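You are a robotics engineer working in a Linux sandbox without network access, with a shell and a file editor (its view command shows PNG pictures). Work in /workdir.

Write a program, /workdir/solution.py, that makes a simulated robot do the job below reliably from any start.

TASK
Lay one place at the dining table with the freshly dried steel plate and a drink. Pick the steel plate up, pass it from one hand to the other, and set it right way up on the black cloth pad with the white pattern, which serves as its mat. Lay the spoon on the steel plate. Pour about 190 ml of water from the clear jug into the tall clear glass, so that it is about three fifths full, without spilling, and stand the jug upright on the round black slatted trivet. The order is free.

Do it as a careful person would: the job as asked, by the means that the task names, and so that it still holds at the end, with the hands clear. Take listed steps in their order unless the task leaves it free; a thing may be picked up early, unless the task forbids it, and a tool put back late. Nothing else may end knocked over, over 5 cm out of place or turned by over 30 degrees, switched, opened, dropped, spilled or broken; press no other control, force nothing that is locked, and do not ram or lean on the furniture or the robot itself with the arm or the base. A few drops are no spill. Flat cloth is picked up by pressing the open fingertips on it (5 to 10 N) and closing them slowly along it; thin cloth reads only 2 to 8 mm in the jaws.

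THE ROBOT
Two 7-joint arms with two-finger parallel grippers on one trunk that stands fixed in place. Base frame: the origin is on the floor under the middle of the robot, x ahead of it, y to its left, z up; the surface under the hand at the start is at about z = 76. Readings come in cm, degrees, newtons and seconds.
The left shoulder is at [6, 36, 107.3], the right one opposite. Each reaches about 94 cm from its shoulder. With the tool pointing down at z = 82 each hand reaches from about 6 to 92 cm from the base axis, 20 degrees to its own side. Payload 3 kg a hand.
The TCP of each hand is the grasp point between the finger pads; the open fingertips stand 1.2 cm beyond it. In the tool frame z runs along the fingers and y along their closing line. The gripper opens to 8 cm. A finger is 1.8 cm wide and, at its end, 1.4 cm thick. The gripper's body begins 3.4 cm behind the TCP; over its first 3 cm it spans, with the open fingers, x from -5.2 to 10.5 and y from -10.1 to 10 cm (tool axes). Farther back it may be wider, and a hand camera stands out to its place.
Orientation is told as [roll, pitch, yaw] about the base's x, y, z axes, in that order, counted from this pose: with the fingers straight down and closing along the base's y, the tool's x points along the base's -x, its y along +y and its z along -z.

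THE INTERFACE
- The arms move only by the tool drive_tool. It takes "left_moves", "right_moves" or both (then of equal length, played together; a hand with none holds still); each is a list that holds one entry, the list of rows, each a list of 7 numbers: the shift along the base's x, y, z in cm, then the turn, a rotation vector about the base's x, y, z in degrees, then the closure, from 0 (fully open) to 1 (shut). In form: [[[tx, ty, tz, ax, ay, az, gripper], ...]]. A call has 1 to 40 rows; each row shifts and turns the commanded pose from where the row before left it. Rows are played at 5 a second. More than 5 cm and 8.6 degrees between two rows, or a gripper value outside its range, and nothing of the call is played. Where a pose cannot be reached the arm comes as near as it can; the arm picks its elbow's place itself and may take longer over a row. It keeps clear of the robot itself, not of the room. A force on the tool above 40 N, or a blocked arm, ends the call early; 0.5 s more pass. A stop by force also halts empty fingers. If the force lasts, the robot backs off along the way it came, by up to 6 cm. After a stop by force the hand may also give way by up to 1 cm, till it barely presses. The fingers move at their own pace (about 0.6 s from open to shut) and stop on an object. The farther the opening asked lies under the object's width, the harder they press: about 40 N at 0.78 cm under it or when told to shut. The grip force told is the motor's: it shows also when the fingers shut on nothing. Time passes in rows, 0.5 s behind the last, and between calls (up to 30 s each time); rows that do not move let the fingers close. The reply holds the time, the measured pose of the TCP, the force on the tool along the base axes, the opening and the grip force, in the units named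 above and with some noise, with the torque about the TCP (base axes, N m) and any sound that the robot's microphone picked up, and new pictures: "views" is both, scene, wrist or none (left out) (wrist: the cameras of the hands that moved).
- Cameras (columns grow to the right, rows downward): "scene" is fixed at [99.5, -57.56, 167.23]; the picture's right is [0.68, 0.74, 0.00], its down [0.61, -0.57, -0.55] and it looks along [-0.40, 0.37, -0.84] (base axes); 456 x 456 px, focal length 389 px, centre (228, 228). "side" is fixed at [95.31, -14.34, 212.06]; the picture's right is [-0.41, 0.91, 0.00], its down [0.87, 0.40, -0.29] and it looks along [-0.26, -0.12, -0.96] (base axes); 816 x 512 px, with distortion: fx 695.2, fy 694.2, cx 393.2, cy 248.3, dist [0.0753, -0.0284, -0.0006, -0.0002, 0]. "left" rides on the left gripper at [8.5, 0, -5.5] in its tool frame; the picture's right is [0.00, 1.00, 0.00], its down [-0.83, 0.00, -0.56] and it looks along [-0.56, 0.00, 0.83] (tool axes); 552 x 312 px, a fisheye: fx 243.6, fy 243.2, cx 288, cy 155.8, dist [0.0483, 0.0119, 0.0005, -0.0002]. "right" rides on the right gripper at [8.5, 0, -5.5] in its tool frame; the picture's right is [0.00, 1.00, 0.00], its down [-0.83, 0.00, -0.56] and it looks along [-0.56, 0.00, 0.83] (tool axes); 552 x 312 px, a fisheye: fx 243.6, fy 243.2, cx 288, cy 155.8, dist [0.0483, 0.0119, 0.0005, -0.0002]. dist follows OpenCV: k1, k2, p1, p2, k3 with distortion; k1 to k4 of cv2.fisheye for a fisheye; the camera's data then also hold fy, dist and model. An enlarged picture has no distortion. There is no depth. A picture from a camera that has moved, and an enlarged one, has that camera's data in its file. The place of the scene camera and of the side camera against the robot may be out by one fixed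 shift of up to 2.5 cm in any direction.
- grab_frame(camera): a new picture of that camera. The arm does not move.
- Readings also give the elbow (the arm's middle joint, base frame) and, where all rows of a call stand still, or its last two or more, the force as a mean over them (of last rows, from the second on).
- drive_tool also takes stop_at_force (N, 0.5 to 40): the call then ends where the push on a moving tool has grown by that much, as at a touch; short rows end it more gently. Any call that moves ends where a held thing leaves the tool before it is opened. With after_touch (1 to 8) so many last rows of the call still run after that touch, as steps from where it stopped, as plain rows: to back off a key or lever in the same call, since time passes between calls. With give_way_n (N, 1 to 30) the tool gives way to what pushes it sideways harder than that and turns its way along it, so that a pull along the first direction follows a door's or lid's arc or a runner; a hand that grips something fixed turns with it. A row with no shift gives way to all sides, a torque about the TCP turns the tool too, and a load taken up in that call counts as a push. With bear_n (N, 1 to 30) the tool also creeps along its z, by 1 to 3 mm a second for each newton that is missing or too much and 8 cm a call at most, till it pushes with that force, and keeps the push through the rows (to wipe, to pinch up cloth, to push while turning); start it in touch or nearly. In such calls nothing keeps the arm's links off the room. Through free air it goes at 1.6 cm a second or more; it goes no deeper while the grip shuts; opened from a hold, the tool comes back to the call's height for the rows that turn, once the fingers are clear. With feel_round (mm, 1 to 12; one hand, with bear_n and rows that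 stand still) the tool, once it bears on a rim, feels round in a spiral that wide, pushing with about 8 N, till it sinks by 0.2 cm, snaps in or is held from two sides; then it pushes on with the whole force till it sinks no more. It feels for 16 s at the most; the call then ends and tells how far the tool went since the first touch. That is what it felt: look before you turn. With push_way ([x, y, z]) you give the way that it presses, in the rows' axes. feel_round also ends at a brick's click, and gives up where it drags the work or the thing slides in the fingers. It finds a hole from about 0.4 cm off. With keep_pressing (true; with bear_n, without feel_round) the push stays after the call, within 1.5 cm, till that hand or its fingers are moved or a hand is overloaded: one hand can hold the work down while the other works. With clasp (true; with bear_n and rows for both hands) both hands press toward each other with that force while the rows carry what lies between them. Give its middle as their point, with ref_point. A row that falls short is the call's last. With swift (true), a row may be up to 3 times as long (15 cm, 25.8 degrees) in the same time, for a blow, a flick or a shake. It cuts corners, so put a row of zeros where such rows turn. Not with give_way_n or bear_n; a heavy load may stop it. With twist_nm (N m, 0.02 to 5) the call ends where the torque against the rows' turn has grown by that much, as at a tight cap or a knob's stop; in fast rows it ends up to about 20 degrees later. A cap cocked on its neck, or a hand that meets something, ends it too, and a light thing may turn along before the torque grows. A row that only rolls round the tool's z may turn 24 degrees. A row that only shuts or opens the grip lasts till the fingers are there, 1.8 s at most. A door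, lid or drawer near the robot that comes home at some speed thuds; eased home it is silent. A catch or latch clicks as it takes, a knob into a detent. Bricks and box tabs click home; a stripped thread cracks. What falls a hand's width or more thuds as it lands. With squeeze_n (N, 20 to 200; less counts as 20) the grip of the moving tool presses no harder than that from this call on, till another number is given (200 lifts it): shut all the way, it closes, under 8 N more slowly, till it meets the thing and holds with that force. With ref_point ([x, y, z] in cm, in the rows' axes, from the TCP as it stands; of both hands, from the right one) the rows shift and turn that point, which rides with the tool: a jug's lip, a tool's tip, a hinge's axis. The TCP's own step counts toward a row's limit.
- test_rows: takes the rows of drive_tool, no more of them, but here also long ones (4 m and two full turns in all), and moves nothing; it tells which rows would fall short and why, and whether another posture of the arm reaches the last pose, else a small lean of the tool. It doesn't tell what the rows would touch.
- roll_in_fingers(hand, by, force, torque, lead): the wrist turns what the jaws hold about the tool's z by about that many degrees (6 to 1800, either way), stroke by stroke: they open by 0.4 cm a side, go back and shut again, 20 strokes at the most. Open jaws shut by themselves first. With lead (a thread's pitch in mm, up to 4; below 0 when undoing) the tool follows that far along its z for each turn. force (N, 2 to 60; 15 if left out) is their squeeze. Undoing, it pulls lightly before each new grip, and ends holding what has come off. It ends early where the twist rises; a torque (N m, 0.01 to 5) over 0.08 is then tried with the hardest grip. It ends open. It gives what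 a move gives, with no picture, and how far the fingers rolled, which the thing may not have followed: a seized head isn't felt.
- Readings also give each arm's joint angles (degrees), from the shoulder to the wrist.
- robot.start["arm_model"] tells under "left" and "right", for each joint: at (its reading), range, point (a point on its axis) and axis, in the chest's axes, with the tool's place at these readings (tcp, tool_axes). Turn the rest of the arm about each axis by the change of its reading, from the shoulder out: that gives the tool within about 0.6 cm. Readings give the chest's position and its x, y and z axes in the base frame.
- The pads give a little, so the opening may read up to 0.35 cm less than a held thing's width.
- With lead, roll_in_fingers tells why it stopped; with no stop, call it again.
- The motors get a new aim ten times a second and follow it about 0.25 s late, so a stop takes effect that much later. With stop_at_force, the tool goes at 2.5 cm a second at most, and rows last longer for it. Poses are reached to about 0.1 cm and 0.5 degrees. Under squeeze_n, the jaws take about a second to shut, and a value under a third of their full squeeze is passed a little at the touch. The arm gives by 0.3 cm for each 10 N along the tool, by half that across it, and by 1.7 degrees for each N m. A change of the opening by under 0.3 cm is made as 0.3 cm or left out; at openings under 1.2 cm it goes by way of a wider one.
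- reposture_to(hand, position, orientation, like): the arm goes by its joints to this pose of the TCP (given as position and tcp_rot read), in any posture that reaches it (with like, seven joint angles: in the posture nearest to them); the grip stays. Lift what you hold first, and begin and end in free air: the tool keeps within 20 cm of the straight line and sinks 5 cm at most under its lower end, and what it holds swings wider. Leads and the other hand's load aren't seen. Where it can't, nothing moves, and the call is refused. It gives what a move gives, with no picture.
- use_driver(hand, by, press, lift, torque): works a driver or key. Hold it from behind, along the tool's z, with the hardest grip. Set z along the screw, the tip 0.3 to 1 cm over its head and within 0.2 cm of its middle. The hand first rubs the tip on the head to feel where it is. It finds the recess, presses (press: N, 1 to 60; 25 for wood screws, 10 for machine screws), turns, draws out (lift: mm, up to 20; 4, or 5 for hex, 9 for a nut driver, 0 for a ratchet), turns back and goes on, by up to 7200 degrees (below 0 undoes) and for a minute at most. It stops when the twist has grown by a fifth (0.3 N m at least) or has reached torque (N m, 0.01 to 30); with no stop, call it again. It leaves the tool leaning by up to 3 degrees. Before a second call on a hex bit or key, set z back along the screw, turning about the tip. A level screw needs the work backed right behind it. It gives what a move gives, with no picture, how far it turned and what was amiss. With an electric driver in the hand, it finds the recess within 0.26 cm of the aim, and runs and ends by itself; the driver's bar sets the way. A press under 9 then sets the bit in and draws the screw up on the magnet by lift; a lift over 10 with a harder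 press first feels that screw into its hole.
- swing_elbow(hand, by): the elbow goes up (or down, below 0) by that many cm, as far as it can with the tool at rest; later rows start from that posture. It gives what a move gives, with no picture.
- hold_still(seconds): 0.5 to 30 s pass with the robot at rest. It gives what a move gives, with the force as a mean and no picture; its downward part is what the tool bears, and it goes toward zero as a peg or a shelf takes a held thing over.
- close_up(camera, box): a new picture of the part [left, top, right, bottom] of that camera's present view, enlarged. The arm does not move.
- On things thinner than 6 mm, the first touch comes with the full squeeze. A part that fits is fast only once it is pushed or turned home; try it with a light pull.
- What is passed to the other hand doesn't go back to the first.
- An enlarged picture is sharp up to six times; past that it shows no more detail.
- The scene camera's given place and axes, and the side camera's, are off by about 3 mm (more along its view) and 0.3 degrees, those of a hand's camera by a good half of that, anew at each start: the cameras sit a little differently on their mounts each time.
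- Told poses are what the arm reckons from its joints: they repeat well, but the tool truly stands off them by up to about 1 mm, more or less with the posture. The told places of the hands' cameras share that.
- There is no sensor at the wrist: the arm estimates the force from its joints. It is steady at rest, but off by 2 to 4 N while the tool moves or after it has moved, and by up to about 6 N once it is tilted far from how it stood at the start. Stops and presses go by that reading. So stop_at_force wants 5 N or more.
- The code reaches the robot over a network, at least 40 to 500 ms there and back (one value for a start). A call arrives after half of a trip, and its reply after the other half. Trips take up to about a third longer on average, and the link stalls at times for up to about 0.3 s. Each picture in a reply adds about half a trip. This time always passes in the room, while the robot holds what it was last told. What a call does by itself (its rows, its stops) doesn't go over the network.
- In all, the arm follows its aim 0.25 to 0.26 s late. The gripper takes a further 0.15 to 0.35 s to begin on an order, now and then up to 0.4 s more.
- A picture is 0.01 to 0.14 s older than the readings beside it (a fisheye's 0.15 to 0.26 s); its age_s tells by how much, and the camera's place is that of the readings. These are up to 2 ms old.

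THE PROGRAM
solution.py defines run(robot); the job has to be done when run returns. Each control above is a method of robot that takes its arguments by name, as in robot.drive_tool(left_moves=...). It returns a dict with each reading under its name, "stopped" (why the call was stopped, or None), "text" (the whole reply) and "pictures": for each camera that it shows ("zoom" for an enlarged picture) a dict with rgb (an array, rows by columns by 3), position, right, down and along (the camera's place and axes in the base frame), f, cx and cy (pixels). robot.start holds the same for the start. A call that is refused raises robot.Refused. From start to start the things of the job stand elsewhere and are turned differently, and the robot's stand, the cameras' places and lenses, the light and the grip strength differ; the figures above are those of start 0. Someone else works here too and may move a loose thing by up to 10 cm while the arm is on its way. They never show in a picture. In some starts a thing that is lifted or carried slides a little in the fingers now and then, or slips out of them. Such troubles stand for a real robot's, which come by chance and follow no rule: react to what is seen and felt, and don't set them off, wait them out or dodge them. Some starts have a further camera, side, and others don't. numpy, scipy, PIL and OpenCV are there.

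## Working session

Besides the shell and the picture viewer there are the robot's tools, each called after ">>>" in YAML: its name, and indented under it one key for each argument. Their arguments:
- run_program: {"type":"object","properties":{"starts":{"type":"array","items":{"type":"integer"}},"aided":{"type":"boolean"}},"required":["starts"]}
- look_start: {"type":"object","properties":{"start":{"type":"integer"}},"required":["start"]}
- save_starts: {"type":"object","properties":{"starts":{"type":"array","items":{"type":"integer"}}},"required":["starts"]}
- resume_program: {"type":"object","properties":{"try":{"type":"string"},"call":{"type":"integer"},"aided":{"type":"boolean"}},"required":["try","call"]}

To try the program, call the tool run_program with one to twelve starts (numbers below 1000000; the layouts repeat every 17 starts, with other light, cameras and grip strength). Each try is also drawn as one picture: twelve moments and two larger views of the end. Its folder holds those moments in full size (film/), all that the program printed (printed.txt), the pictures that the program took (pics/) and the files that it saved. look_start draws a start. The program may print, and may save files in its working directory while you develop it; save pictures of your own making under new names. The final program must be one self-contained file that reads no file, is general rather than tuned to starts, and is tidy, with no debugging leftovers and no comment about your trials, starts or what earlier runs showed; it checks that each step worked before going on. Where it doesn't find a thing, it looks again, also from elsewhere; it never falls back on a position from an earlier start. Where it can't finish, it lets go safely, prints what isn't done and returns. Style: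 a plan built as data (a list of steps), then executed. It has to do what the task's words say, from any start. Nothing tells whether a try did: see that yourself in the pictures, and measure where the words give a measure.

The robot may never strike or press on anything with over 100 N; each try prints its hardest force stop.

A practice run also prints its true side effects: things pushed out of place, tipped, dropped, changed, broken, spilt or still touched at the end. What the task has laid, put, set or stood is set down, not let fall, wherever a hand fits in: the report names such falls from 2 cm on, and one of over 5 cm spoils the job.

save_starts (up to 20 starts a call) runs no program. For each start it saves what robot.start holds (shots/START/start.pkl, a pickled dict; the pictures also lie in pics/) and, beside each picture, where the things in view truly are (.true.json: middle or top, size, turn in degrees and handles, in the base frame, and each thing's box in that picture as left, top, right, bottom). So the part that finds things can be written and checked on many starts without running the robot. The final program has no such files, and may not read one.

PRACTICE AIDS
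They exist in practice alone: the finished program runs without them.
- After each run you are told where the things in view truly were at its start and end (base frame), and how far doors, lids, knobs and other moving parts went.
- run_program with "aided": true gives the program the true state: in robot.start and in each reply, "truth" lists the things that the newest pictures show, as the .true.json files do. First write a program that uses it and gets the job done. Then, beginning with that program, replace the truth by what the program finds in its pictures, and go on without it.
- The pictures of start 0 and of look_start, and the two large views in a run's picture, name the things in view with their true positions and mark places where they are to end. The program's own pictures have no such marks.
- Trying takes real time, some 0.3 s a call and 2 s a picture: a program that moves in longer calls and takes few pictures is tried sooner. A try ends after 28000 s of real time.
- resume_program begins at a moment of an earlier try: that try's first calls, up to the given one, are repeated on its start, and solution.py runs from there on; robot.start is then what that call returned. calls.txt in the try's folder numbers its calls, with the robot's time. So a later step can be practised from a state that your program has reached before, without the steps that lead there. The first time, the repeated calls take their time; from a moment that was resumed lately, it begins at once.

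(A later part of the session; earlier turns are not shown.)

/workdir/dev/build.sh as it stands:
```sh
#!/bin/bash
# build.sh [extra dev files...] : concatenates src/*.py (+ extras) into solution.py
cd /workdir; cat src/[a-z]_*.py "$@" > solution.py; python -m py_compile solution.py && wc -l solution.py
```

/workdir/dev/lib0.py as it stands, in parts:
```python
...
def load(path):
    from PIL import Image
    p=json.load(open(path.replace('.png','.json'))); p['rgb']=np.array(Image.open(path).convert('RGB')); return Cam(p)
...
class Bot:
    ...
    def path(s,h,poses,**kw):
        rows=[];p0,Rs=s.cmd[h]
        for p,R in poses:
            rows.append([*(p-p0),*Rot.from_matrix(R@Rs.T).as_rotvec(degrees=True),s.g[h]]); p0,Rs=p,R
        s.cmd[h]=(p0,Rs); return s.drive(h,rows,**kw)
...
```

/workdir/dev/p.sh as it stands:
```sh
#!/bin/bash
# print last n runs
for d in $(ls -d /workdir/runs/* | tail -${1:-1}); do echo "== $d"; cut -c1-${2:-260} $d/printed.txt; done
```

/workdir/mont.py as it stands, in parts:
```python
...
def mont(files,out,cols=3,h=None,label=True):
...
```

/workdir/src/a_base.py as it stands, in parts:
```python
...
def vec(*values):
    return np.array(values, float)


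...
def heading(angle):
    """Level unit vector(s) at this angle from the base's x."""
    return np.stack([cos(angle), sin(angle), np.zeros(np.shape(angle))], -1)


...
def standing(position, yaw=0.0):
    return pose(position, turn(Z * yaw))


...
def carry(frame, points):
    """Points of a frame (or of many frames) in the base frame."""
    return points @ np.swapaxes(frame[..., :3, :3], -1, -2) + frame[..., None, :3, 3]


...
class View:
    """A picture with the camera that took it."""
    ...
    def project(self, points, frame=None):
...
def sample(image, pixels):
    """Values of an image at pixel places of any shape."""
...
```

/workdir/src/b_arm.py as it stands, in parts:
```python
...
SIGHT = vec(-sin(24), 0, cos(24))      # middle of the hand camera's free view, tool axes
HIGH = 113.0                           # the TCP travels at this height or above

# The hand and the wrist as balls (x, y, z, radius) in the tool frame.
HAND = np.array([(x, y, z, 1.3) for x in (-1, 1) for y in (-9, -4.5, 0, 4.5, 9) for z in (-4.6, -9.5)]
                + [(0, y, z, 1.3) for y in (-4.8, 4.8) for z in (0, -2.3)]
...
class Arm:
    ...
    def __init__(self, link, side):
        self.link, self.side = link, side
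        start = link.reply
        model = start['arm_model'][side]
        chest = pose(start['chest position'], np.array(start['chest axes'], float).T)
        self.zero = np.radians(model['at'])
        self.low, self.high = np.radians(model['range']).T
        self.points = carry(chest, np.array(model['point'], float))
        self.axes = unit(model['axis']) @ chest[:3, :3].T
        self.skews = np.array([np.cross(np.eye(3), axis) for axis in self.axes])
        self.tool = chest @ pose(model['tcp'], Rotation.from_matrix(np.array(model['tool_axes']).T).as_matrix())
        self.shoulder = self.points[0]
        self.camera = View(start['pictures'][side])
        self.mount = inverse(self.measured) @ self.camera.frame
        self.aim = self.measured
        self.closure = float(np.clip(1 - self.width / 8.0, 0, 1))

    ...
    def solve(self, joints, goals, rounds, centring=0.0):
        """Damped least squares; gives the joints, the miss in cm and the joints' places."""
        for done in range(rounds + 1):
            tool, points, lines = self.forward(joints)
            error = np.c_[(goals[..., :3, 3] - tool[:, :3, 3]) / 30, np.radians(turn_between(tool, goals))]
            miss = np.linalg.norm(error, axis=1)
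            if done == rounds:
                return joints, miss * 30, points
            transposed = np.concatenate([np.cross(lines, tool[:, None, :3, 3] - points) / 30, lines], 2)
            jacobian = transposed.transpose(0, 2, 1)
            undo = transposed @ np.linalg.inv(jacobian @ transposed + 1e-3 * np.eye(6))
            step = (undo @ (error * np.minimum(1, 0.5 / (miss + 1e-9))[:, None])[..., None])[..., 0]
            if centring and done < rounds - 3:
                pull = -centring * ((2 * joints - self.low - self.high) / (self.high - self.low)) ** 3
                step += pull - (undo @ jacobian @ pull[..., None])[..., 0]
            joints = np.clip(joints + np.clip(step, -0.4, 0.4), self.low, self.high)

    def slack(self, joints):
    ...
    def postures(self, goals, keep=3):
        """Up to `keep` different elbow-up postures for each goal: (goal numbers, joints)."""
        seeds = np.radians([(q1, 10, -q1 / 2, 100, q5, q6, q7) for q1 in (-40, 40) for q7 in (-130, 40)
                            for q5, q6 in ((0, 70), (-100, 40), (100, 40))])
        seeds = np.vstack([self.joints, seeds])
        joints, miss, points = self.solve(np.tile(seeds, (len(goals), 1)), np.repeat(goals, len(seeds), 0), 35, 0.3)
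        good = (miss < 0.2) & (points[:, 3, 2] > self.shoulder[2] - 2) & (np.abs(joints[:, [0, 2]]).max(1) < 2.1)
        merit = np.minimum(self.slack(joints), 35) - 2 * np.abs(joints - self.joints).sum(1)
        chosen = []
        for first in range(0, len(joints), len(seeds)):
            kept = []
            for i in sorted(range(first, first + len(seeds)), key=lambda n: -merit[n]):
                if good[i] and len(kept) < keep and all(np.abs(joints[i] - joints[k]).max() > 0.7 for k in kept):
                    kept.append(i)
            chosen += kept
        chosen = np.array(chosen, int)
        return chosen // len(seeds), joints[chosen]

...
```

```bash
cd /workdir; dev/p.sh 1 | head -24
```

```text
== /workdir/runs/016_start0
asked [-29.  -9.  60. 108.   8.  77.  29.] [-26.  -8.  57. 107.   7.  78.  30.]
[ 50.   5. 118.] pred [-26.  -9.  57. 108.   8.  77.  29.] got [-26.  -9.  57. 108.   7.  78.  29.] 
[ 50.   5. 118.] pred [-26.  -9.  57. 108.   8.  77.  29.] got [-26.  -9.  57. 108.   7.  78.  29.] 
[ 50.   5. 118.] pred [-26.  -9.  57. 108.   8.  77.  29.] got [-26.  -9.  57. 108.   7.  78.  29.] 
still [-26.  -9.  57. 108.   7.  78.  29.]
[ 50. -10. 118.] pred [ -3.  25.  63.  83. -23.  85.  60.] got [ -1.  24.  60.  83. -21.  86.  59.] 
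[ 50.   5. 118.] pred [-32. -10.  62. 108.   9.  77.  28.] got [-29.  -9.  60. 107.   8.  78.  29.] 
[ 65.   5. 118.] pred [-13.  31.  58.  74. -26.  89.  42.] got [-11.  31.  56.  73. -25.  89.  41.] 
[ 50.   5. 118.] pred [-38. -13.  67. 107.  12.  78.  26.] got [-34. -11.  64. 108.  10.  78.  28.] 
[ 50.   5. 108.] pred [-35.  -5.  68. 119.   6.  63.  31.] got [-33.  -5.  67. 119.   5.  63.  32.] 
[ 50.   5. 118.] pred [-32. -11.  63. 108.  10.  78.  28.] got [-33. -11.  63. 107.  10.  78.  28.] 
[ 50. -10. 118.] pred [ -5.  27.  67.  83. -25.  86.  61.] got [ -3.  26.  64.  83. -23.  86.  60.] 
[ 50.   5. 118.] pred [-42. -15.  70. 107.  15.  79.  24.] got [-36. -12.  66. 107.  11.  78.  27.] 
[ 45.   5. 112.] pred [ 105.  -65.  -73.  152.   14.   12. -171.] got [ 105.  -67.  -75.  153.    7.   12. -166.] 
[ 45. -10. 107.] pred [ 139.  -65.  -89.  140.    8.   -7. -169.] got [ 139.  -66.  -89.  140.    6.   -7. -166.] 
[ 40. -10.  97.] pred [ 145.  -76. -100.  146.    0.  -19. -175.] got [ 145.  -76. -101.  147.   -2.  -20. -172.] 
[ 45.   5. 112.] pred [ 106.  -69.  -76.  152.    1.   12. -162.] got [ 105.  -68.  -75.  153.    6.   12. -165.] 
[ 50.   5. 118.] pred [-36. -12.  65. 107.  11.  78.  27.] got [-40. -14.  68. 107.  13.  78.  25.] 
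asked [-58.  25. 106. 107. -24.  82.  53.] [-58.  25. 106. 106. -24.  82.  53.]
[ 50.   5. 118.] pred [-58.  25. 106. 107. -24.  81.  53.] got [-58.  25. 106. 106. -24.  82.  53.] 
[ 50.   5. 118.] pred [-58.  25. 106. 107. -24.  81.  53.] got [-58.  25. 106. 106. -24.  82.  53.] 
[ 50.   5. 118.] pred [-58.  25. 106. 107. -24.  81.  53.] got [-58.  25. 106. 106. -24.  82.  53.] 
still [-58.  25. 106. 106. -24.  82.  53.]
```

```bash
cd /workdir; python - <<'E'
p='src/b_arm.py'; s=open(p).read()
s=s.replace("""HIGH = 113.0                           # the TCP travels at this height or above
""","""HIGH = 113.0                           # the TCP travels at this height or above
# Turned in farther than this, a shoulder's bulge swings out; on the left a chair stands there.
SHOULDER_TURN = {'left': 32.0, 'right': 110.0}
""")
s=s.replace("""        self.low, self.high = np.radians(model['range']).T
""","""        self.low, self.high = np.radians(model['range']).T
        self.low[0], self.high[0] = np.radians([-110.0, SHOULDER_TURN[side]])
""")
s=s.replace("""            joints = np.clip(joints + np.clip(step, -0.4, 0.4), self.low, self.high)
""","""            joints = joints + np.clip(step, -0.4, 0.4)
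            if centring:
                joints = np.clip(joints, self.low, self.high)
""")
s=s.replace("""(points[:, 3, 2] > self.shoulder[2] - 2) & (np.abs(joints[:, [0, 2]]).max(1) < 2.1)""","""(points[:, 3, 2] > self.shoulder[2] + 5) & (np.abs(joints[:, 2]) < 2.1)""")
s=s.replace("for q1 in (-40, 40) for q7","for q1 in (-50, 20) for q7")
open(p,'w').write(s)
E
dev/build.sh dev/collect.py
```

```text
451 solution.py
```

>>> run_program:
  starts: [9,10,11,12,13,14,15,16,23,25]
  aided: true

```text
start 9: the program ran to its end; ended at 58 s after 58 calls; force stops 0; side effects: none; picture: runs/017_start9/film.png
truly, at the start (base frame, cm): steel plate middle [53.7, -43.5, 77.4], turned -167.0 degrees; pot holder middle [48.5, -17.9, 76.9]; spoon middle [70.0, -2.0, 76.8], turned -90.0 degrees; water jug middle [78.0, -52.4, 86.5], turned -90.0 degrees; tall glass middle [86.4, -31.1, 82.3], turned -60.0 degrees; trivet middle [79.0, -16.0, 76.9], turned -90.0 degrees
truly, at the end (base frame, cm): steel plate middle [53.7, -43.5, 77.4], turned -167.0 degrees; pot holder middle [48.5, -17.9, 76.9]; spoon middle [70.0, -2.0, 76.8], turned -90.0 degrees; water jug middle [78.0, -52.4, 86.5], turned -90.0 degrees; tall glass middle [86.4, -31.1, 82.3], turned -60.0 degrees; trivet middle [79.0, -16.0, 76.9], turned -90.0 degrees
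right [ 50. -42. 122.] [ -1.  -9.  -5. 104.  -3. 104.  -6.]
left [ 50.   2. 122.] [ -7.  14.  47.  82.   2. 103.  41.]
right [ 65. -42. 125.] [-1.  7. -5. 84.  1. 88. -6.]
left [ 65.   2. 125.] [  8.  34.  39.  50. -22. 101.  38.]
steel plate 0 [ 51. -43. 112.] [ -2.  -9.  -6. 120.  -1.  82.   1.] 25.7
water jug 1 [ 75. -49. 117.] [-7. 35. -7. 53.  4. 96. -2.] 30.6
tall glass 2 [ 80. -32. 114.] [ 5. 36. -2. 58.  1. 82. -0.] 33.9
trivet 1 [ 73. -18. 113.] [14. 30.  2. 68. -1. 87.  0.] 37.3
pot holder 0 [ 47. -19. 112.] [ 16. -14.   6. 124.   1.  81.  -1.] 41.8
spoon 0 [ 66.   0. 112.] [ 13.  49.  40.  42. -28. 107.   9.] 52.3
no pose

start 10: the program ran to its end; ended at 55 s after 58 calls; force stops 0; side effects: none; picture: runs/017_start10/film.png
truly, at the start (base frame, cm): steel plate middle [53.1, -42.1, 77.4], turned 104.0 degrees; pot holder middle [48.5, -17.9, 76.9]; spoon middle [70.0, -2.0, 76.8], turned -90.0 degrees; water jug middle [79.1, -44.2, 86.5], turned 180.0 degrees; tall glass middle [63.7, -21.9, 82.3], turned -97.0 degrees; trivet middle [91.0, -19.2, 76.9], turned 161.0 degrees
truly, at the end (base frame, cm): steel plate middle [53.1, -42.1, 77.4], turned 104.0 degrees; pot holder middle [48.5, -17.9, 76.9]; spoon middle [70.0, -2.0, 76.8], turned -90.0 degrees; water jug middle [79.1, -44.2, 86.5], turned 180.0 degrees; tall glass middle [63.7, -21.9, 82.3], turned -97.0 degrees; trivet middle [91.0, -19.2, 76.9], turned 161.0 degrees
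right [ 49. -42. 122.] [ -9.  -9.   2. 104.  -2. 103.  -7.]
left [ 50.   2. 122.] [ -6.  14.  47.  82.   2. 103.  41.]
right [ 65. -42. 125.] [-8.  7.  2. 84. -0. 88. -6.]
left [ 65.   2. 125.] [  9.  34.  39.  49. -22. 101.  38.]
steel plate 0 [ 51. -43. 112.] [ -9. -11.   1. 122.   0.  81.   0.] 24.1
water jug 2 [ 76. -43. 118.] [-7. 25.  2. 69. -1. 82.  0.] 28.3
tall glass 0 [ 64. -22. 112.] [ 5. 16. 10. 89. -2. 87.  1.] 33.1
trivet 2 [ 79. -21. 114.] [ 7. 37.  8. 56. -5. 83.  2.] 36.8
pot holder 0 [ 47. -19. 112.] [  8. -12.  13. 123.   3.  81.  -2.] 41.4
spoon 1 [ 63.   1. 113.] [ -2.  31.  46.  75. -21.  87.  12.] 49.8
no pose

start 11: the program ran to its end; ended at 81 s after 66 calls; force stops 0; side effects: none; picture: runs/017_start11/film.png
truly, at the start (base frame, cm): steel plate middle [46.4, -30.4, 77.4], turned -6.0 degrees; pot holder middle [43.5, -7.9, 76.9]; spoon middle [65.0, 8.0, 76.8], turned -90.0 degrees; water jug middle [73.0, -42.4, 86.5], turned -90.0 degrees; tall glass middle [65.2, -20.9, 82.3], turned 50.0 degrees; trivet middle [85.6, -8.0, 76.9], turned 12.0 degrees
truly, at the end (base frame, cm): steel plate middle [46.4, -30.4, 77.4], turned -6.0 degrees; pot holder middle [43.5, -7.9, 76.9]; spoon middle [65.0, 8.0, 76.8], turned -90.0 degrees; water jug middle [73.0, -42.4, 86.5], turned -90.0 degrees; tall glass middle [65.2, -20.9, 82.3], turned 50.0 degrees; trivet middle [85.6, -8.0, 76.9], turned 12.0 degrees
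right [ 50. -42. 122.] [ -7.  -9.   0. 104.  -2. 104.  -7.]
left [ 50.   2. 122.] [ -6.  14.  47.  82.   2. 103.  41.]
right [ 65. -42. 125.] [-6.  7.  0. 84. -0. 88. -6.]
left [ 65.   2. 125.] [  7.  35.  44.  50. -24. 101.  39.]
steel plate 0 [ 45. -29. 112.] [  1. -21.   7. 132.   2.  81.  -3.] 31.5
water jug 1 [ 73. -41. 117.] [-5. 25.  1. 69. -0. 90.  0.] 36.9
tall glass 0 [ 66. -21. 112.] [13. 18.  1. 85. -0. 88. -0.] 41.3
trivet 2 [ 74. -12. 114.] [17. 29.  4. 68. -2. 78.  1.] 46.9
pot holder 0 [ 43. -11. 112.] [ 29. -12.   5. 123.   1.  81.  -1.] 52.1
spoon 0 [ 65.   9. 112.] [ -4.  32.  41.  72. -18.  95.  10.] 63.4

start 12: the program ran to its end; ended at 69 s after 66 calls; force stops 0; side effects: none; picture: runs/017_start12/film.png
truly, at the start (base frame, cm): steel plate middle [46.0, -38.0, 77.4], turned -90.0 degrees; pot holder middle [43.5, -12.9, 76.9]; spoon middle [65.0, 3.0, 76.8], turned -90.0 degrees; water jug middle [73.0, -47.4, 86.5], turned -90.0 degrees; tall glass middle [66.5, -29.3, 82.3], turned -108.0 degrees; trivet middle [74.0, -11.0, 76.9], turned -90.0 degrees
truly, at the end (base frame, cm): steel plate middle [46.0, -38.0, 77.4], turned -90.0 degrees; pot holder middle [43.5, -12.9, 76.9]; spoon middle [65.0, 3.0, 76.8], turned -90.0 degrees; water jug middle [73.0, -47.4, 86.5], turned -90.0 degrees; tall glass middle [66.5, -29.3, 82.3], turned -108.0 degrees; trivet middle [74.0, -11.0, 76.9], turned -90.0 degrees
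right [ 50. -42. 122.] [ -2.  -9.  -4. 104.  -3. 104.  -6.]
left [ 49.   2. 122.] [ -6.  14.  47.  82.   3. 103.  41.]
right [ 65. -42. 125.] [-2.  7. -4. 84.  1. 88. -6.]
left [ 65.   2. 125.] [  9.  34.  39.  50. -22. 101.  38.]
steel plate 0 [ 45. -37. 112.] [ -0. -22.  -1. 133.  -0.  82.   0.] 25.6
water jug 1 [ 72. -44. 117.] [-4. 25. -4. 69.  2. 90. -1.] 30.4
tall glass 0 [ 69. -30. 112.] [ 9. 22. -5. 79.  2. 91. -2.] 33.8
trivet 0 [ 72. -13. 112.] [ 19.  42.   1.  47.  -0. 103.  -0.] 37.9
pot holder 0 [ 42. -13. 112.] [ 28. -15.   4. 126.   1.  81.  -1.] 43.0
spoon 0 [ 63.   4. 112.] [ -2.  35.  46.  70. -22.  96.  12.] 53.1

start 13: the program ran to its end; ended at 66 s after 66 calls; force stops 0; side effects: none; picture: runs/017_start13/film.png
truly, at the start (base frame, cm): steel plate middle [51.0, -38.0, 77.4], turned -90.0 degrees; pot holder middle [48.5, -12.9, 76.9]; spoon middle [70.0, 3.0, 76.8], turned -90.0 degrees; water jug middle [78.0, -47.4, 86.5], turned -90.0 degrees; tall glass middle [67.7, -32.4, 82.3], turned 93.0 degrees; trivet middle [90.8, -14.3, 76.9], turned -18.0 degrees
truly, at the end (base frame, cm): steel plate middle [51.0, -38.0, 77.4], turned -90.0 degrees; pot holder middle [48.5, -12.9, 76.9]; spoon middle [70.0, 3.0, 76.8], turned -90.0 degrees; water jug middle [78.0, -47.4, 86.5], turned -90.0 degrees; tall glass middle [67.7, -32.4, 82.3], turned 93.0 degrees; trivet middle [90.8, -14.3, 76.9], turned -18.0 degrees
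right [ 50. -42. 122.] [ -3.  -9.  -3. 104.  -3. 103.  -7.]
left [ 50.   2. 122.] [ -6.  14.  47.  82.   2. 103.  41.]
right [ 65. -42. 125.] [-3.  7. -3. 84.  0. 88. -6.]
left [ 65.   2. 125.] [  9.  34.  39.  50. -22. 101.  38.]
steel plate 0 [ 51. -41. 112.] [ -3. -10.  -3. 121.  -0.  81.   0.] 24.6
water jug 2 [ 74. -44. 118.] [-4. 22. -4. 74.  2. 80. -1.] 28.8
tall glass 0 [ 70. -32. 112.] [ 3. 24.  1. 77. -0. 91.  0.] 31.9
trivet 2 [ 80. -17. 114.] [12. 45.  4. 42. -3. 89.  1.] 35.7
pot holder 0 [ 46. -13. 112.] [ 21.  -9.   8. 120.   1.  81.  -1.] 40.7
spoon 1 [ 64.   6. 113.] [ -5.  26.  42.  81. -16.  84.  10.] 50.5

start 14: the program ran to its end; ended at 64 s after 66 calls; force stops 0; side effects: none; picture: runs/017_start14/film.png
truly, at the start (base frame, cm): steel plate middle [46.0, -43.0, 77.4], turned -90.0 degrees; pot holder middle [43.5, -17.9, 76.9]; spoon middle [65.0, -2.0, 76.8], turned -90.0 degrees; water jug middle [73.0, -52.4, 86.5], turned -90.0 degrees; tall glass middle [79.1, -35.7, 82.3], turned -74.0 degrees; trivet middle [90.1, -17.1, 76.9], turned -107.0 degrees
truly, at the end (base frame, cm): steel plate middle [46.0, -43.0, 77.4], turned -90.0 degrees; pot holder middle [43.5, -17.9, 76.9]; spoon middle [65.0, -2.0, 76.8], turned -90.0 degrees; water jug middle [73.0, -52.4, 86.5], turned -90.0 degrees; tall glass middle [79.1, -35.7, 82.3], turned -74.0 degrees; trivet middle [90.1, -17.1, 76.9], turned -107.0 degrees
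right [ 49. -42. 122.] [  5.  -9. -11. 104.  -3. 104.  -6.]
left [ 50.   2. 122.] [ -6.  14.  47.  82.   2. 103.  41.]
right [ 65. -42. 125.] [  4.   7. -11.  85.   2.  87.  -7.]
left [ 66.   2. 125.] [  9.  34.  39.  49. -22. 101.  38.]
steel plate 0 [ 45. -44. 112.] [  2. -20. -11. 131.  -4.  81.   3.] 24.7
water jug 1 [ 70. -53. 117.] [ -4.  24. -15.  71.   6.  90.  -3.] 29.1
tall glass 1 [ 76. -35. 113.] [ 6. 31. -8. 66.  4. 87. -2.] 32.1
trivet 2 [ 77. -20. 114.] [15. 33. -3. 62.  2. 81. -0.] 35.1
pot holder 0 [ 43. -20. 112.] [ 20. -19.   4. 130.   1.  81.  -1.] 39.7
spoon 1 [ 62.   1. 113.] [ -3.  28.  46.  80. -19.  85.  11.] 48.5

start 15: the program ran to its end; ended at 92 s after 66 calls; force stops 0; side effects: none; picture: runs/017_start15/film.png
truly, at the start (base frame, cm): steel plate middle [46.0, -48.0, 77.4], turned -90.0 degrees; pot holder middle [43.5, -22.9, 76.9]; spoon middle [65.0, -7.0, 76.8], turned -90.0 degrees; water jug middle [73.0, -57.4, 86.5], turned -90.0 degrees; tall glass middle [58.3, -29.0, 82.3], turned 153.0 degrees; trivet middle [74.0, -21.0, 76.9], turned -90.0 degrees
truly, at the end (base frame, cm): steel plate middle [46.0, -48.0, 77.4], turned -90.0 degrees; pot holder middle [43.5, -22.9, 76.9]; spoon middle [65.0, -7.0, 76.8], turned -90.0 degrees; water jug middle [73.0, -57.4, 86.5], turned -90.0 degrees; tall glass middle [58.3, -29.0, 82.3], turned 153.0 degrees; trivet middle [74.0, -21.0, 76.9], turned -90.0 degrees
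right [ 49. -42. 122.] [-10.  -9.   2. 104.  -2. 103.  -7.]
left [ 50.   2. 122.] [ -6.  14.  47.  82.   3. 103.  41.]
right [ 65. -42. 125.] [-8.  7.  3. 84.  0. 88. -6.]
left [ 65.   2. 125.] [  9.  34.  39.  50. -22. 101.  38.]
steel plate 0 [ 43. -48. 112.] [-15. -22.  -3. 132.  -1.  81.   1.] 36.5
water jug 1 [ 72. -55. 117.] [-14.  30.  -3.  61.   1.  93.  -1.] 42.6
tall glass 0 [ 59. -28. 112.] [  1.   5.   8. 104.  -0.  84.   0.] 48.1
trivet 0 [ 71. -20. 112.] [ 7. 31. 10. 66. -4. 95.  2.] 53.3
pot holder 0 [ 41. -21. 112.] [ 17. -24.   5. 134.   2.  81.  -2.] 59.3
spoon 1 [ 60.  -3. 113.] [ -2.  33.  54.  76. -26.  88.  14.] 71.2

start 16: the program ran to its end; ended at 66 s after 66 calls; force stops 0; side effects: none; picture: runs/017_start16/film.png
truly, at the start (base frame, cm): steel plate middle [54.4, -41.0, 77.4], turned 8.0 degrees; pot holder middle [48.5, -12.9, 76.9]; spoon middle [70.0, 3.0, 76.8], turned -90.0 degrees; water jug middle [78.0, -47.4, 86.5], turned -90.0 degrees; tall glass middle [93.8, -20.7, 82.3], turned -113.0 degrees; trivet middle [79.0, -11.0, 76.9], turned -90.0 degrees; lid middle [84.9, 2.4, 77.1], turned -44.0 degrees; toothpick tube middle [86.3, 3.9, 77.1], turned -44.0 degrees; bag of snacks middle [89.6, 15.4, 79.2]
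truly, at the end (base frame, cm): steel plate middle [54.4, -41.0, 77.4], turned 8.0 degrees; pot holder middle [48.5, -12.9, 76.9]; spoon middle [70.0, 3.0, 76.8], turned -90.0 degrees; water jug middle [78.0, -47.4, 86.5], turned -90.0 degrees; tall glass middle [93.8, -20.7, 82.3], turned -113.0 degrees; trivet middle [79.0, -11.0, 76.9], turned -90.0 degrees
right [ 50. -42. 122.] [ -5.  -9.  -2. 104.  -2. 103.  -6.]
left [ 50.   2. 122.] [ -6.  13.  46.  82.   2. 103.  41.]
right [ 65. -42. 125.] [-4.  7. -2. 84.  0. 88. -6.]
left [ 65.   2. 125.] [  8.  34.  40.  50. -22. 101.  38.]
steel plate 0 [ 52. -40. 112.] [ -4.  -8.  -1. 119.  -0.  82.   0.] 24.2
water jug 2 [ 74. -44. 118.] [-5. 22. -2. 74.  1. 80. -0.] 28.2
tall glass 3 [ 83. -23. 115.] [ 7. 41.  4. 50. -3. 78.  1.] 33.1
trivet 1 [ 73. -13. 113.] [14. 35.  7. 60. -4. 90.  2.] 36.3
pot holder 0 [ 46. -14. 112.] [ 16. -11.  12. 122.   2.  81.  -2.] 40.8
spoon 1 [ 64.   5. 113.] [ -5.  26.  43.  81. -17.  84.  10.] 50.5

start 23: the program ran to its end; ended at 67 s after 66 calls; force stops 0; side effects: none; picture: runs/017_start23/film.png
truly, at the start (base frame, cm): steel plate middle [41.0, -48.0, 77.4], turned -90.0 degrees; pot holder middle [38.5, -22.9, 76.9]; spoon middle [60.0, -7.0, 76.8], turned -90.0 degrees; water jug middle [66.6, -42.9, 86.5], turned -170.0 degrees; tall glass middle [66.6, -29.4, 82.3], turned 137.0 degrees; trivet middle [89.7, -25.5, 76.9], turned 165.0 degrees
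truly, at the end (base frame, cm): steel plate middle [41.0, -48.0, 77.4], turned -90.0 degrees; pot holder middle [38.5, -22.9, 76.9]; spoon middle [60.0, -7.0, 76.8], turned -90.0 degrees; water jug middle [66.6, -42.9, 86.5], turned -170.0 degrees; tall glass middle [66.6, -29.4, 82.3], turned 137.0 degrees; trivet middle [89.7, -25.5, 76.9], turned 165.0 degrees
right [ 50. -42. 122.] [-18.  -9.  10. 104.  -1. 103.  -8.]
left [ 50.   2. 122.] [ -6.  14.  47.  82.   2. 103.  41.]
right [ 65. -42. 125.] [-16.   7.  11.  84.  -1.  88.  -5.]
left [ 65.   2. 125.] [  9.  34.  39.  50. -22. 101.  38.]
steel plate 0 [ 40. -47. 112.] [-21. -27.   2. 137.   1.  82.  -1.] 23.9
water jug 0 [ 70. -45. 116.] [-13.  28.   8.  65.  -3. 100.   1.] 28.8
tall glass 0 [ 68. -32. 112.] [-6. 20. 12. 83. -4. 89.  2.] 32.0
trivet 2 [ 78. -27. 114.] [-2. 30. 13. 67. -7. 79.  3.] 35.2
pot holder 0 [ 38. -23. 112.] [ -1. -33.  20. 140.   9.  84. -10.] 40.0
spoon 0 [ 59.  -6. 112.] [  9.  44.  53.  59. -31. 102.  14.] 48.8

start 25: the program ran to its end; ended at 76 s after 66 calls; force stops 0; side effects: none; picture: runs/017_start25/film.png
truly, at the start (base frame, cm): steel plate middle [42.0, -39.4, 77.4], turned 102.0 degrees; pot holder middle [38.5, -17.9, 76.9]; spoon middle [60.0, -2.0, 76.8], turned -90.0 degrees; water jug middle [68.3, -42.1, 86.5], turned -91.0 degrees; tall glass middle [64.5, -26.0, 82.3], turned -26.0 degrees; trivet middle [82.9, -18.4, 76.9], turned 32.0 degrees
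truly, at the end (base frame, cm): steel plate middle [42.0, -39.4, 77.4], turned 102.0 degrees; pot holder middle [38.5, -17.9, 76.9]; spoon middle [60.0, -2.0, 76.8], turned -90.0 degrees; water jug middle [68.3, -42.1, 86.5], turned -91.0 degrees; tall glass middle [64.5, -26.0, 82.3], turned -26.0 degrees; trivet middle [82.9, -18.4, 76.9], turned 32.0 degrees
right [ 50. -42. 122.] [ -8.  -9.   2. 104.  -2. 104.  -7.]
left [ 50.   2. 122.] [ -7.  14.  47.  82.   2. 103.  41.]
right [ 66. -42. 125.] [-8.  7.  2. 85. -0. 87. -6.]
left [ 65.   2. 125.] [  8.  34.  39.  50. -22. 101.  38.]
steel plate 0 [ 41. -39. 112.] [ -7. -29.   2. 138.   1.  82.  -1.] 28.2
water jug 0 [ 70. -42. 116.] [-7. 24.  2. 71. -1. 97. -0.] 33.3
tall glass 0 [ 65. -25. 112.] [ 7. 16.  4. 88. -1. 88.  1.] 37.1
trivet 1 [ 77. -20. 113.] [10. 42.  5. 46. -3. 95.  1.] 41.5
pot holder 0 [ 39. -17. 112.] [ 24. -23.   6. 134.   2.  81.  -2.] 47.1
spoon 0 [ 58.  -1. 112.] [ -1.  33.  52.  76. -23.  94.  14.] 57.6
```

```bash
cd /workdir; cat > dev/ds.py <<'E'
import glob,pickle,sys,numpy as np
sys.path.insert(0,'/workdir'); 
def source():
    ns={}; exec(compile(''.join(open(f).read() for f in sorted(glob.glob('/workdir/src/[a-z]_*.py'))),'src','exec'),ns); return ns
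def sets():
    for f in sorted(glob.glob('/workdir/runs/01[37]_*/data.pkl'),key=lambda f:int(f.split('start')[1].split('/')[0])):
        yield int(f.split('start')[1].split('/')[0]),pickle.load(open(f,'rb'))
E
python - <<'E'
import sys; sys.path.insert(0,'dev'); from ds import *; from mont import mont
D=dict(sets())
d=D[12]; print([(t,p['rgb'].shape[:2],p['f']) for t,p,T,_ in d])
mont([p['rgb'] for t,p,T,_ in d if t.startswith('survey')],'/tmp/v/a.png',6,260)
mont([p['rgb'] for n in (1,4,7,12) for t,p,T,_ in D[n] if t.startswith(('look','near'))],'/tmp/v/b.png',7,280)
E
```

```text
[('start_scene', (456, 456), 507.0), ('start_right', (312, 552), 243.6), ('start_left', (312, 552), 243.6), ('start_side', (512, 816), 675.3), ('survey_left', (312, 552), 243.6), ('surveyz_left', (552, 552), 425.0), ('surveyz_left', (552, 552), 425.0), ('survey_right', (312, 552), 243.6), ('surveyz_right', (552, 552), 425.0), ('surveyz_right', (552, 552), 425.0), ('survey_left', (312, 552), 243.6), ('surveyz_left', (552, 552), 425.0), ('surveyz_left', (552, 552), 425.0), ('survey_right', (312, 552), 243.6), ('surveyz_right', (552, 552), 425.0), ('surveyz_right', (552, 552), 425.0), ('look_steel plate', (552, 552), 686.0), ('look_water jug', (552, 552), 694.6), ('look_tall glass', (552, 552), 1013.5), ('look_trivet', (552, 552), 847.5), ('look_pot holder', (552, 552), 846.8), ('look_spoon', (552, 552), 839.7), ('near_spoon', (552, 552), 386.0), ('end_scene', (456, 456), 507.0)]
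```

View /tmp/v/a.png

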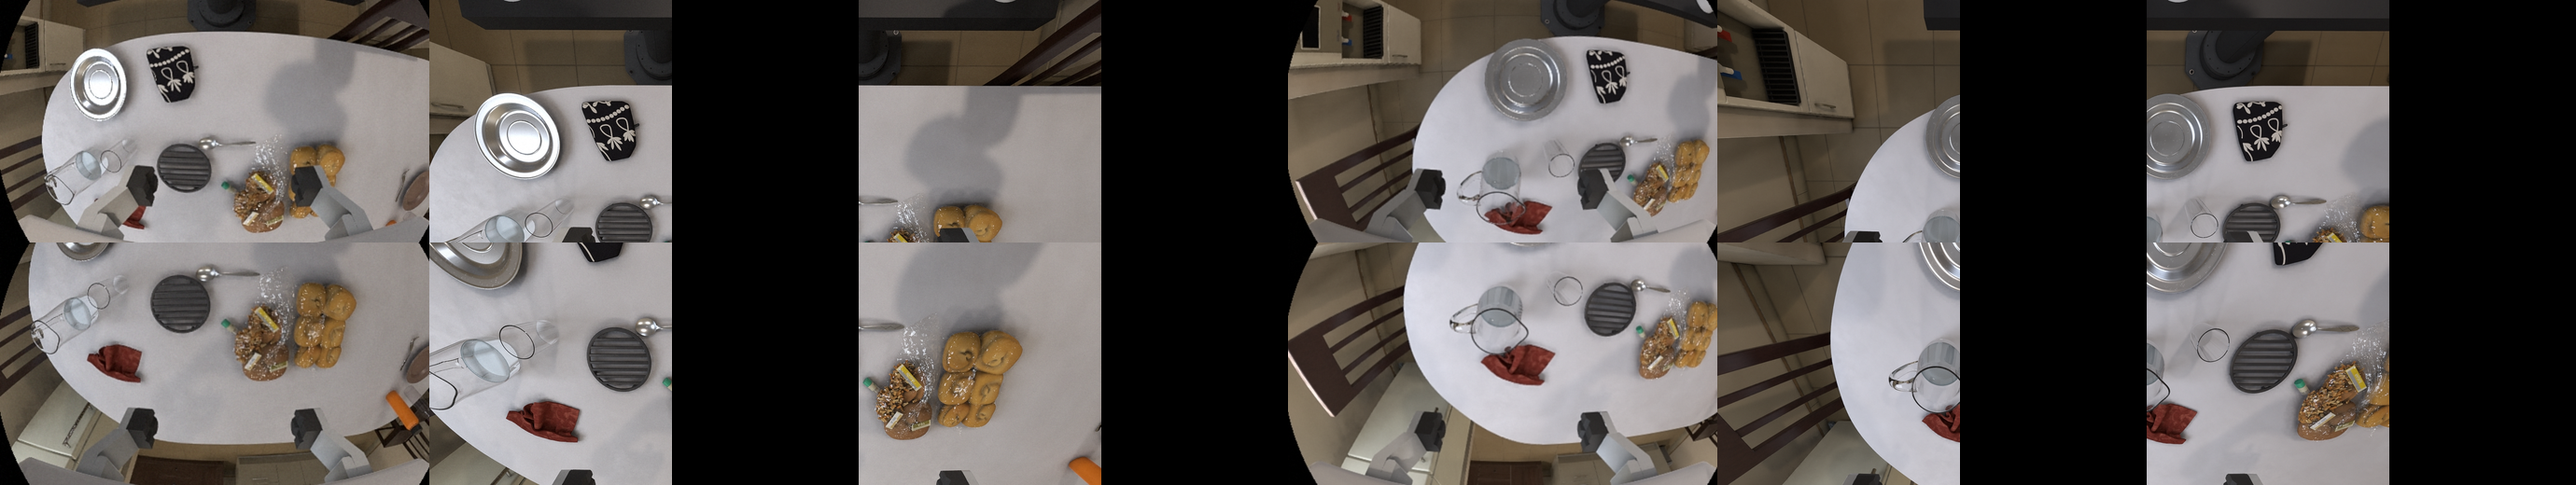

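View /tmp/v/b.png

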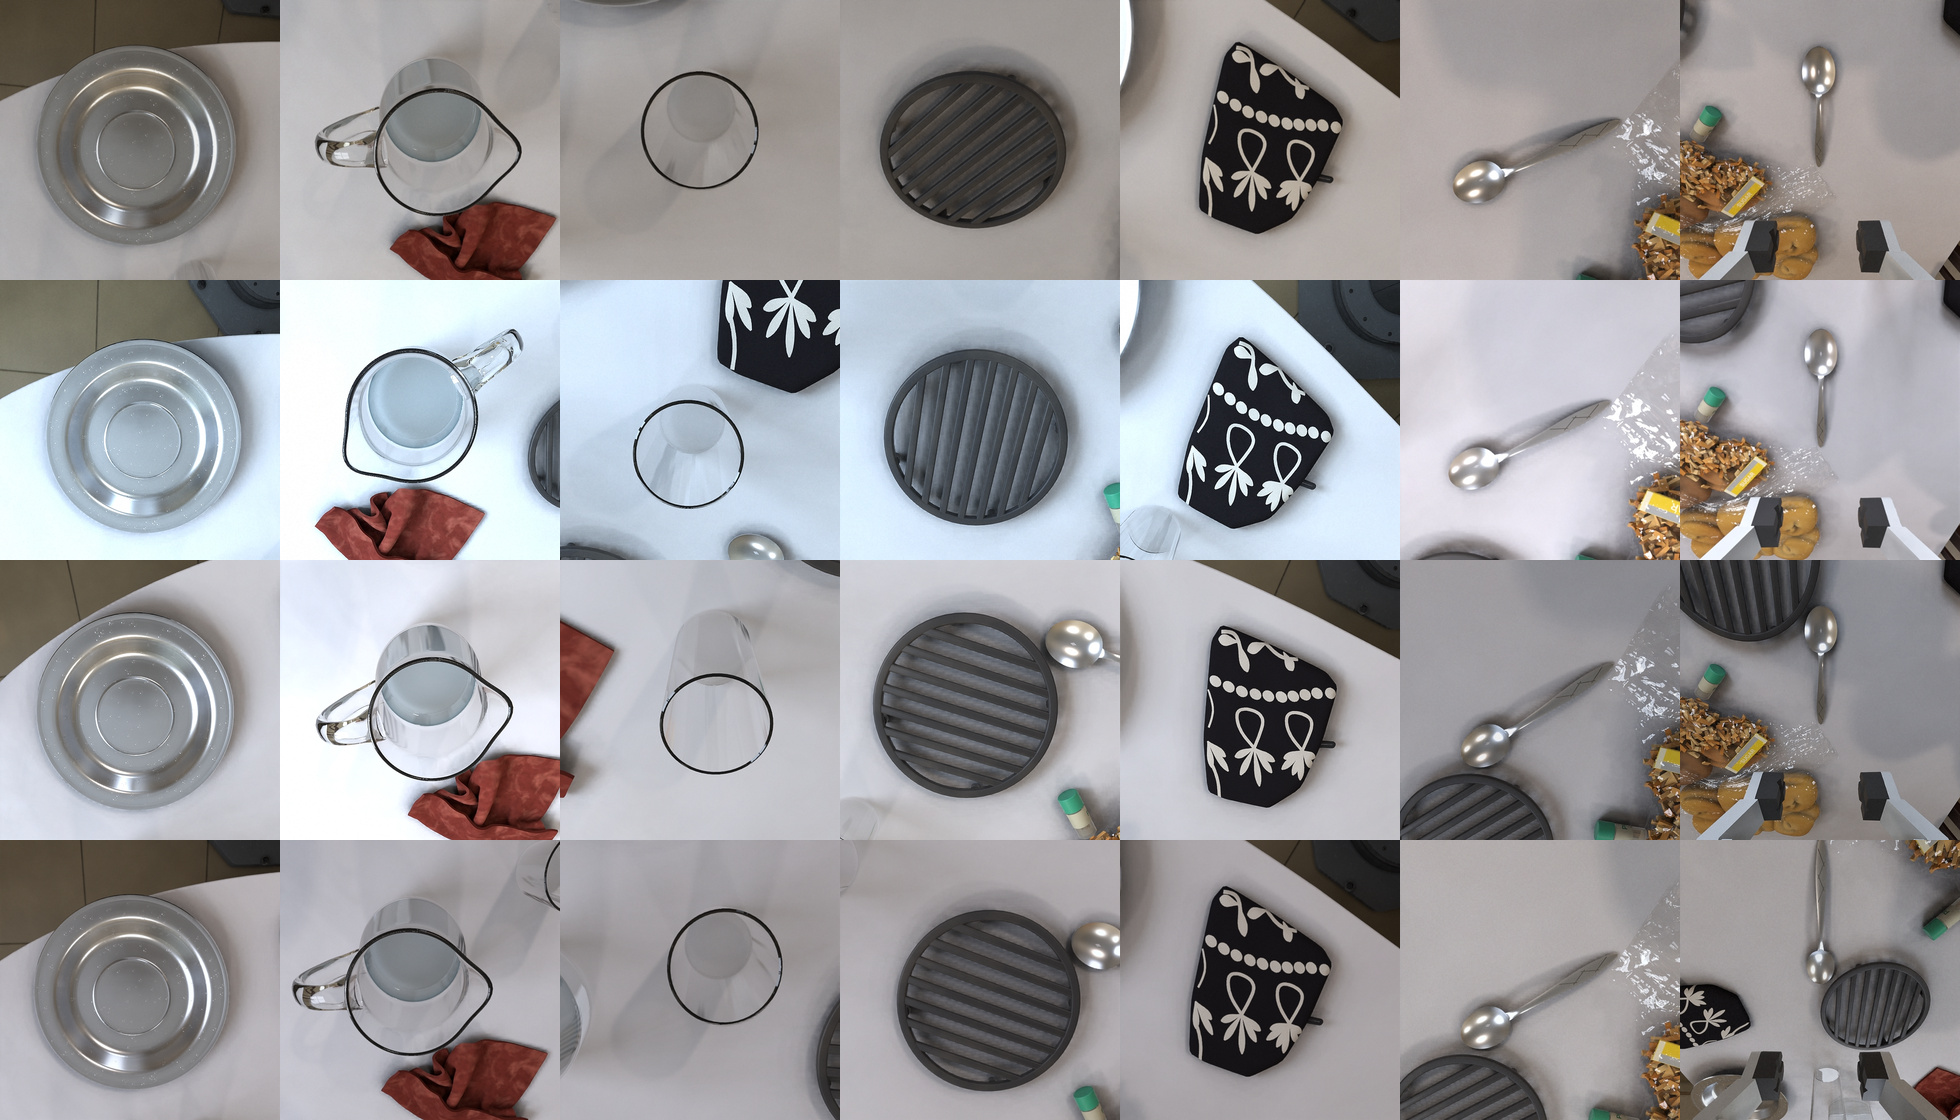

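```bash
cd /workdir; python - <<'E'
import sys; sys.path.insert(0,'dev'); from ds import *; from mont import mont
globals().update(source())
D=dict(sets())
def rect(v,F,half,res,z):
    g=np.arange(-half,half,res)+res/2; gx,gy=np.meshgrid(g,-g)
    return sample(v.rgb,v.project(carry(F,np.stack([gx,gy,gx*0+z],-1).reshape(-1,3)).reshape(len(g),len(g),3)))
def grid(im,half,res):
    im=np.ascontiguousarray(im.astype(np.uint8)); 
    for k in range(-int(half),int(half)+1):
        p=int((k+half)/res); c=(255,0,0) if k==0 else (0,160,0) if k%5==0 else None
        if c: im[p:p+1,::2]=c; im[::2,p:p+1]=c
        else: im[p:p+1,::8]=(0,0,255); im[::8,p:p+1]=(0,0,255)
    return im
out=[]
for tag,name,z,half,off in[('look_steel plate','steel plate',2.6,13,0),('look_water jug','water jug',21,12,2.2),('look_tall glass','tall glass',12.5,5,0),('look_trivet','trivet',1.8,11,0),('near_spoon','spoon',1,10,0),('look_pot holder','pot holder',1,11,0)]:
    acc=[];res=half/300
    for n,d in D.items():
        for t,p,T,_ in d:
            if t==tag:
                o=T[name]; yaw=o.get('yaw',0) if name in('water jug','spoon') else 0
                F=standing(vec(*o['centre'][:2],76)-off*heading(yaw),yaw); im=rect(View(p),F,half,res,z).astype(float); acc.append(im/np.percentile(im,70)*180)
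    out.append(grid(np.clip(np.mean(acc,0),0,255),half,res))
mont(out,'/tmp/v/a.png',3)
E
```

```text
(no output)
```

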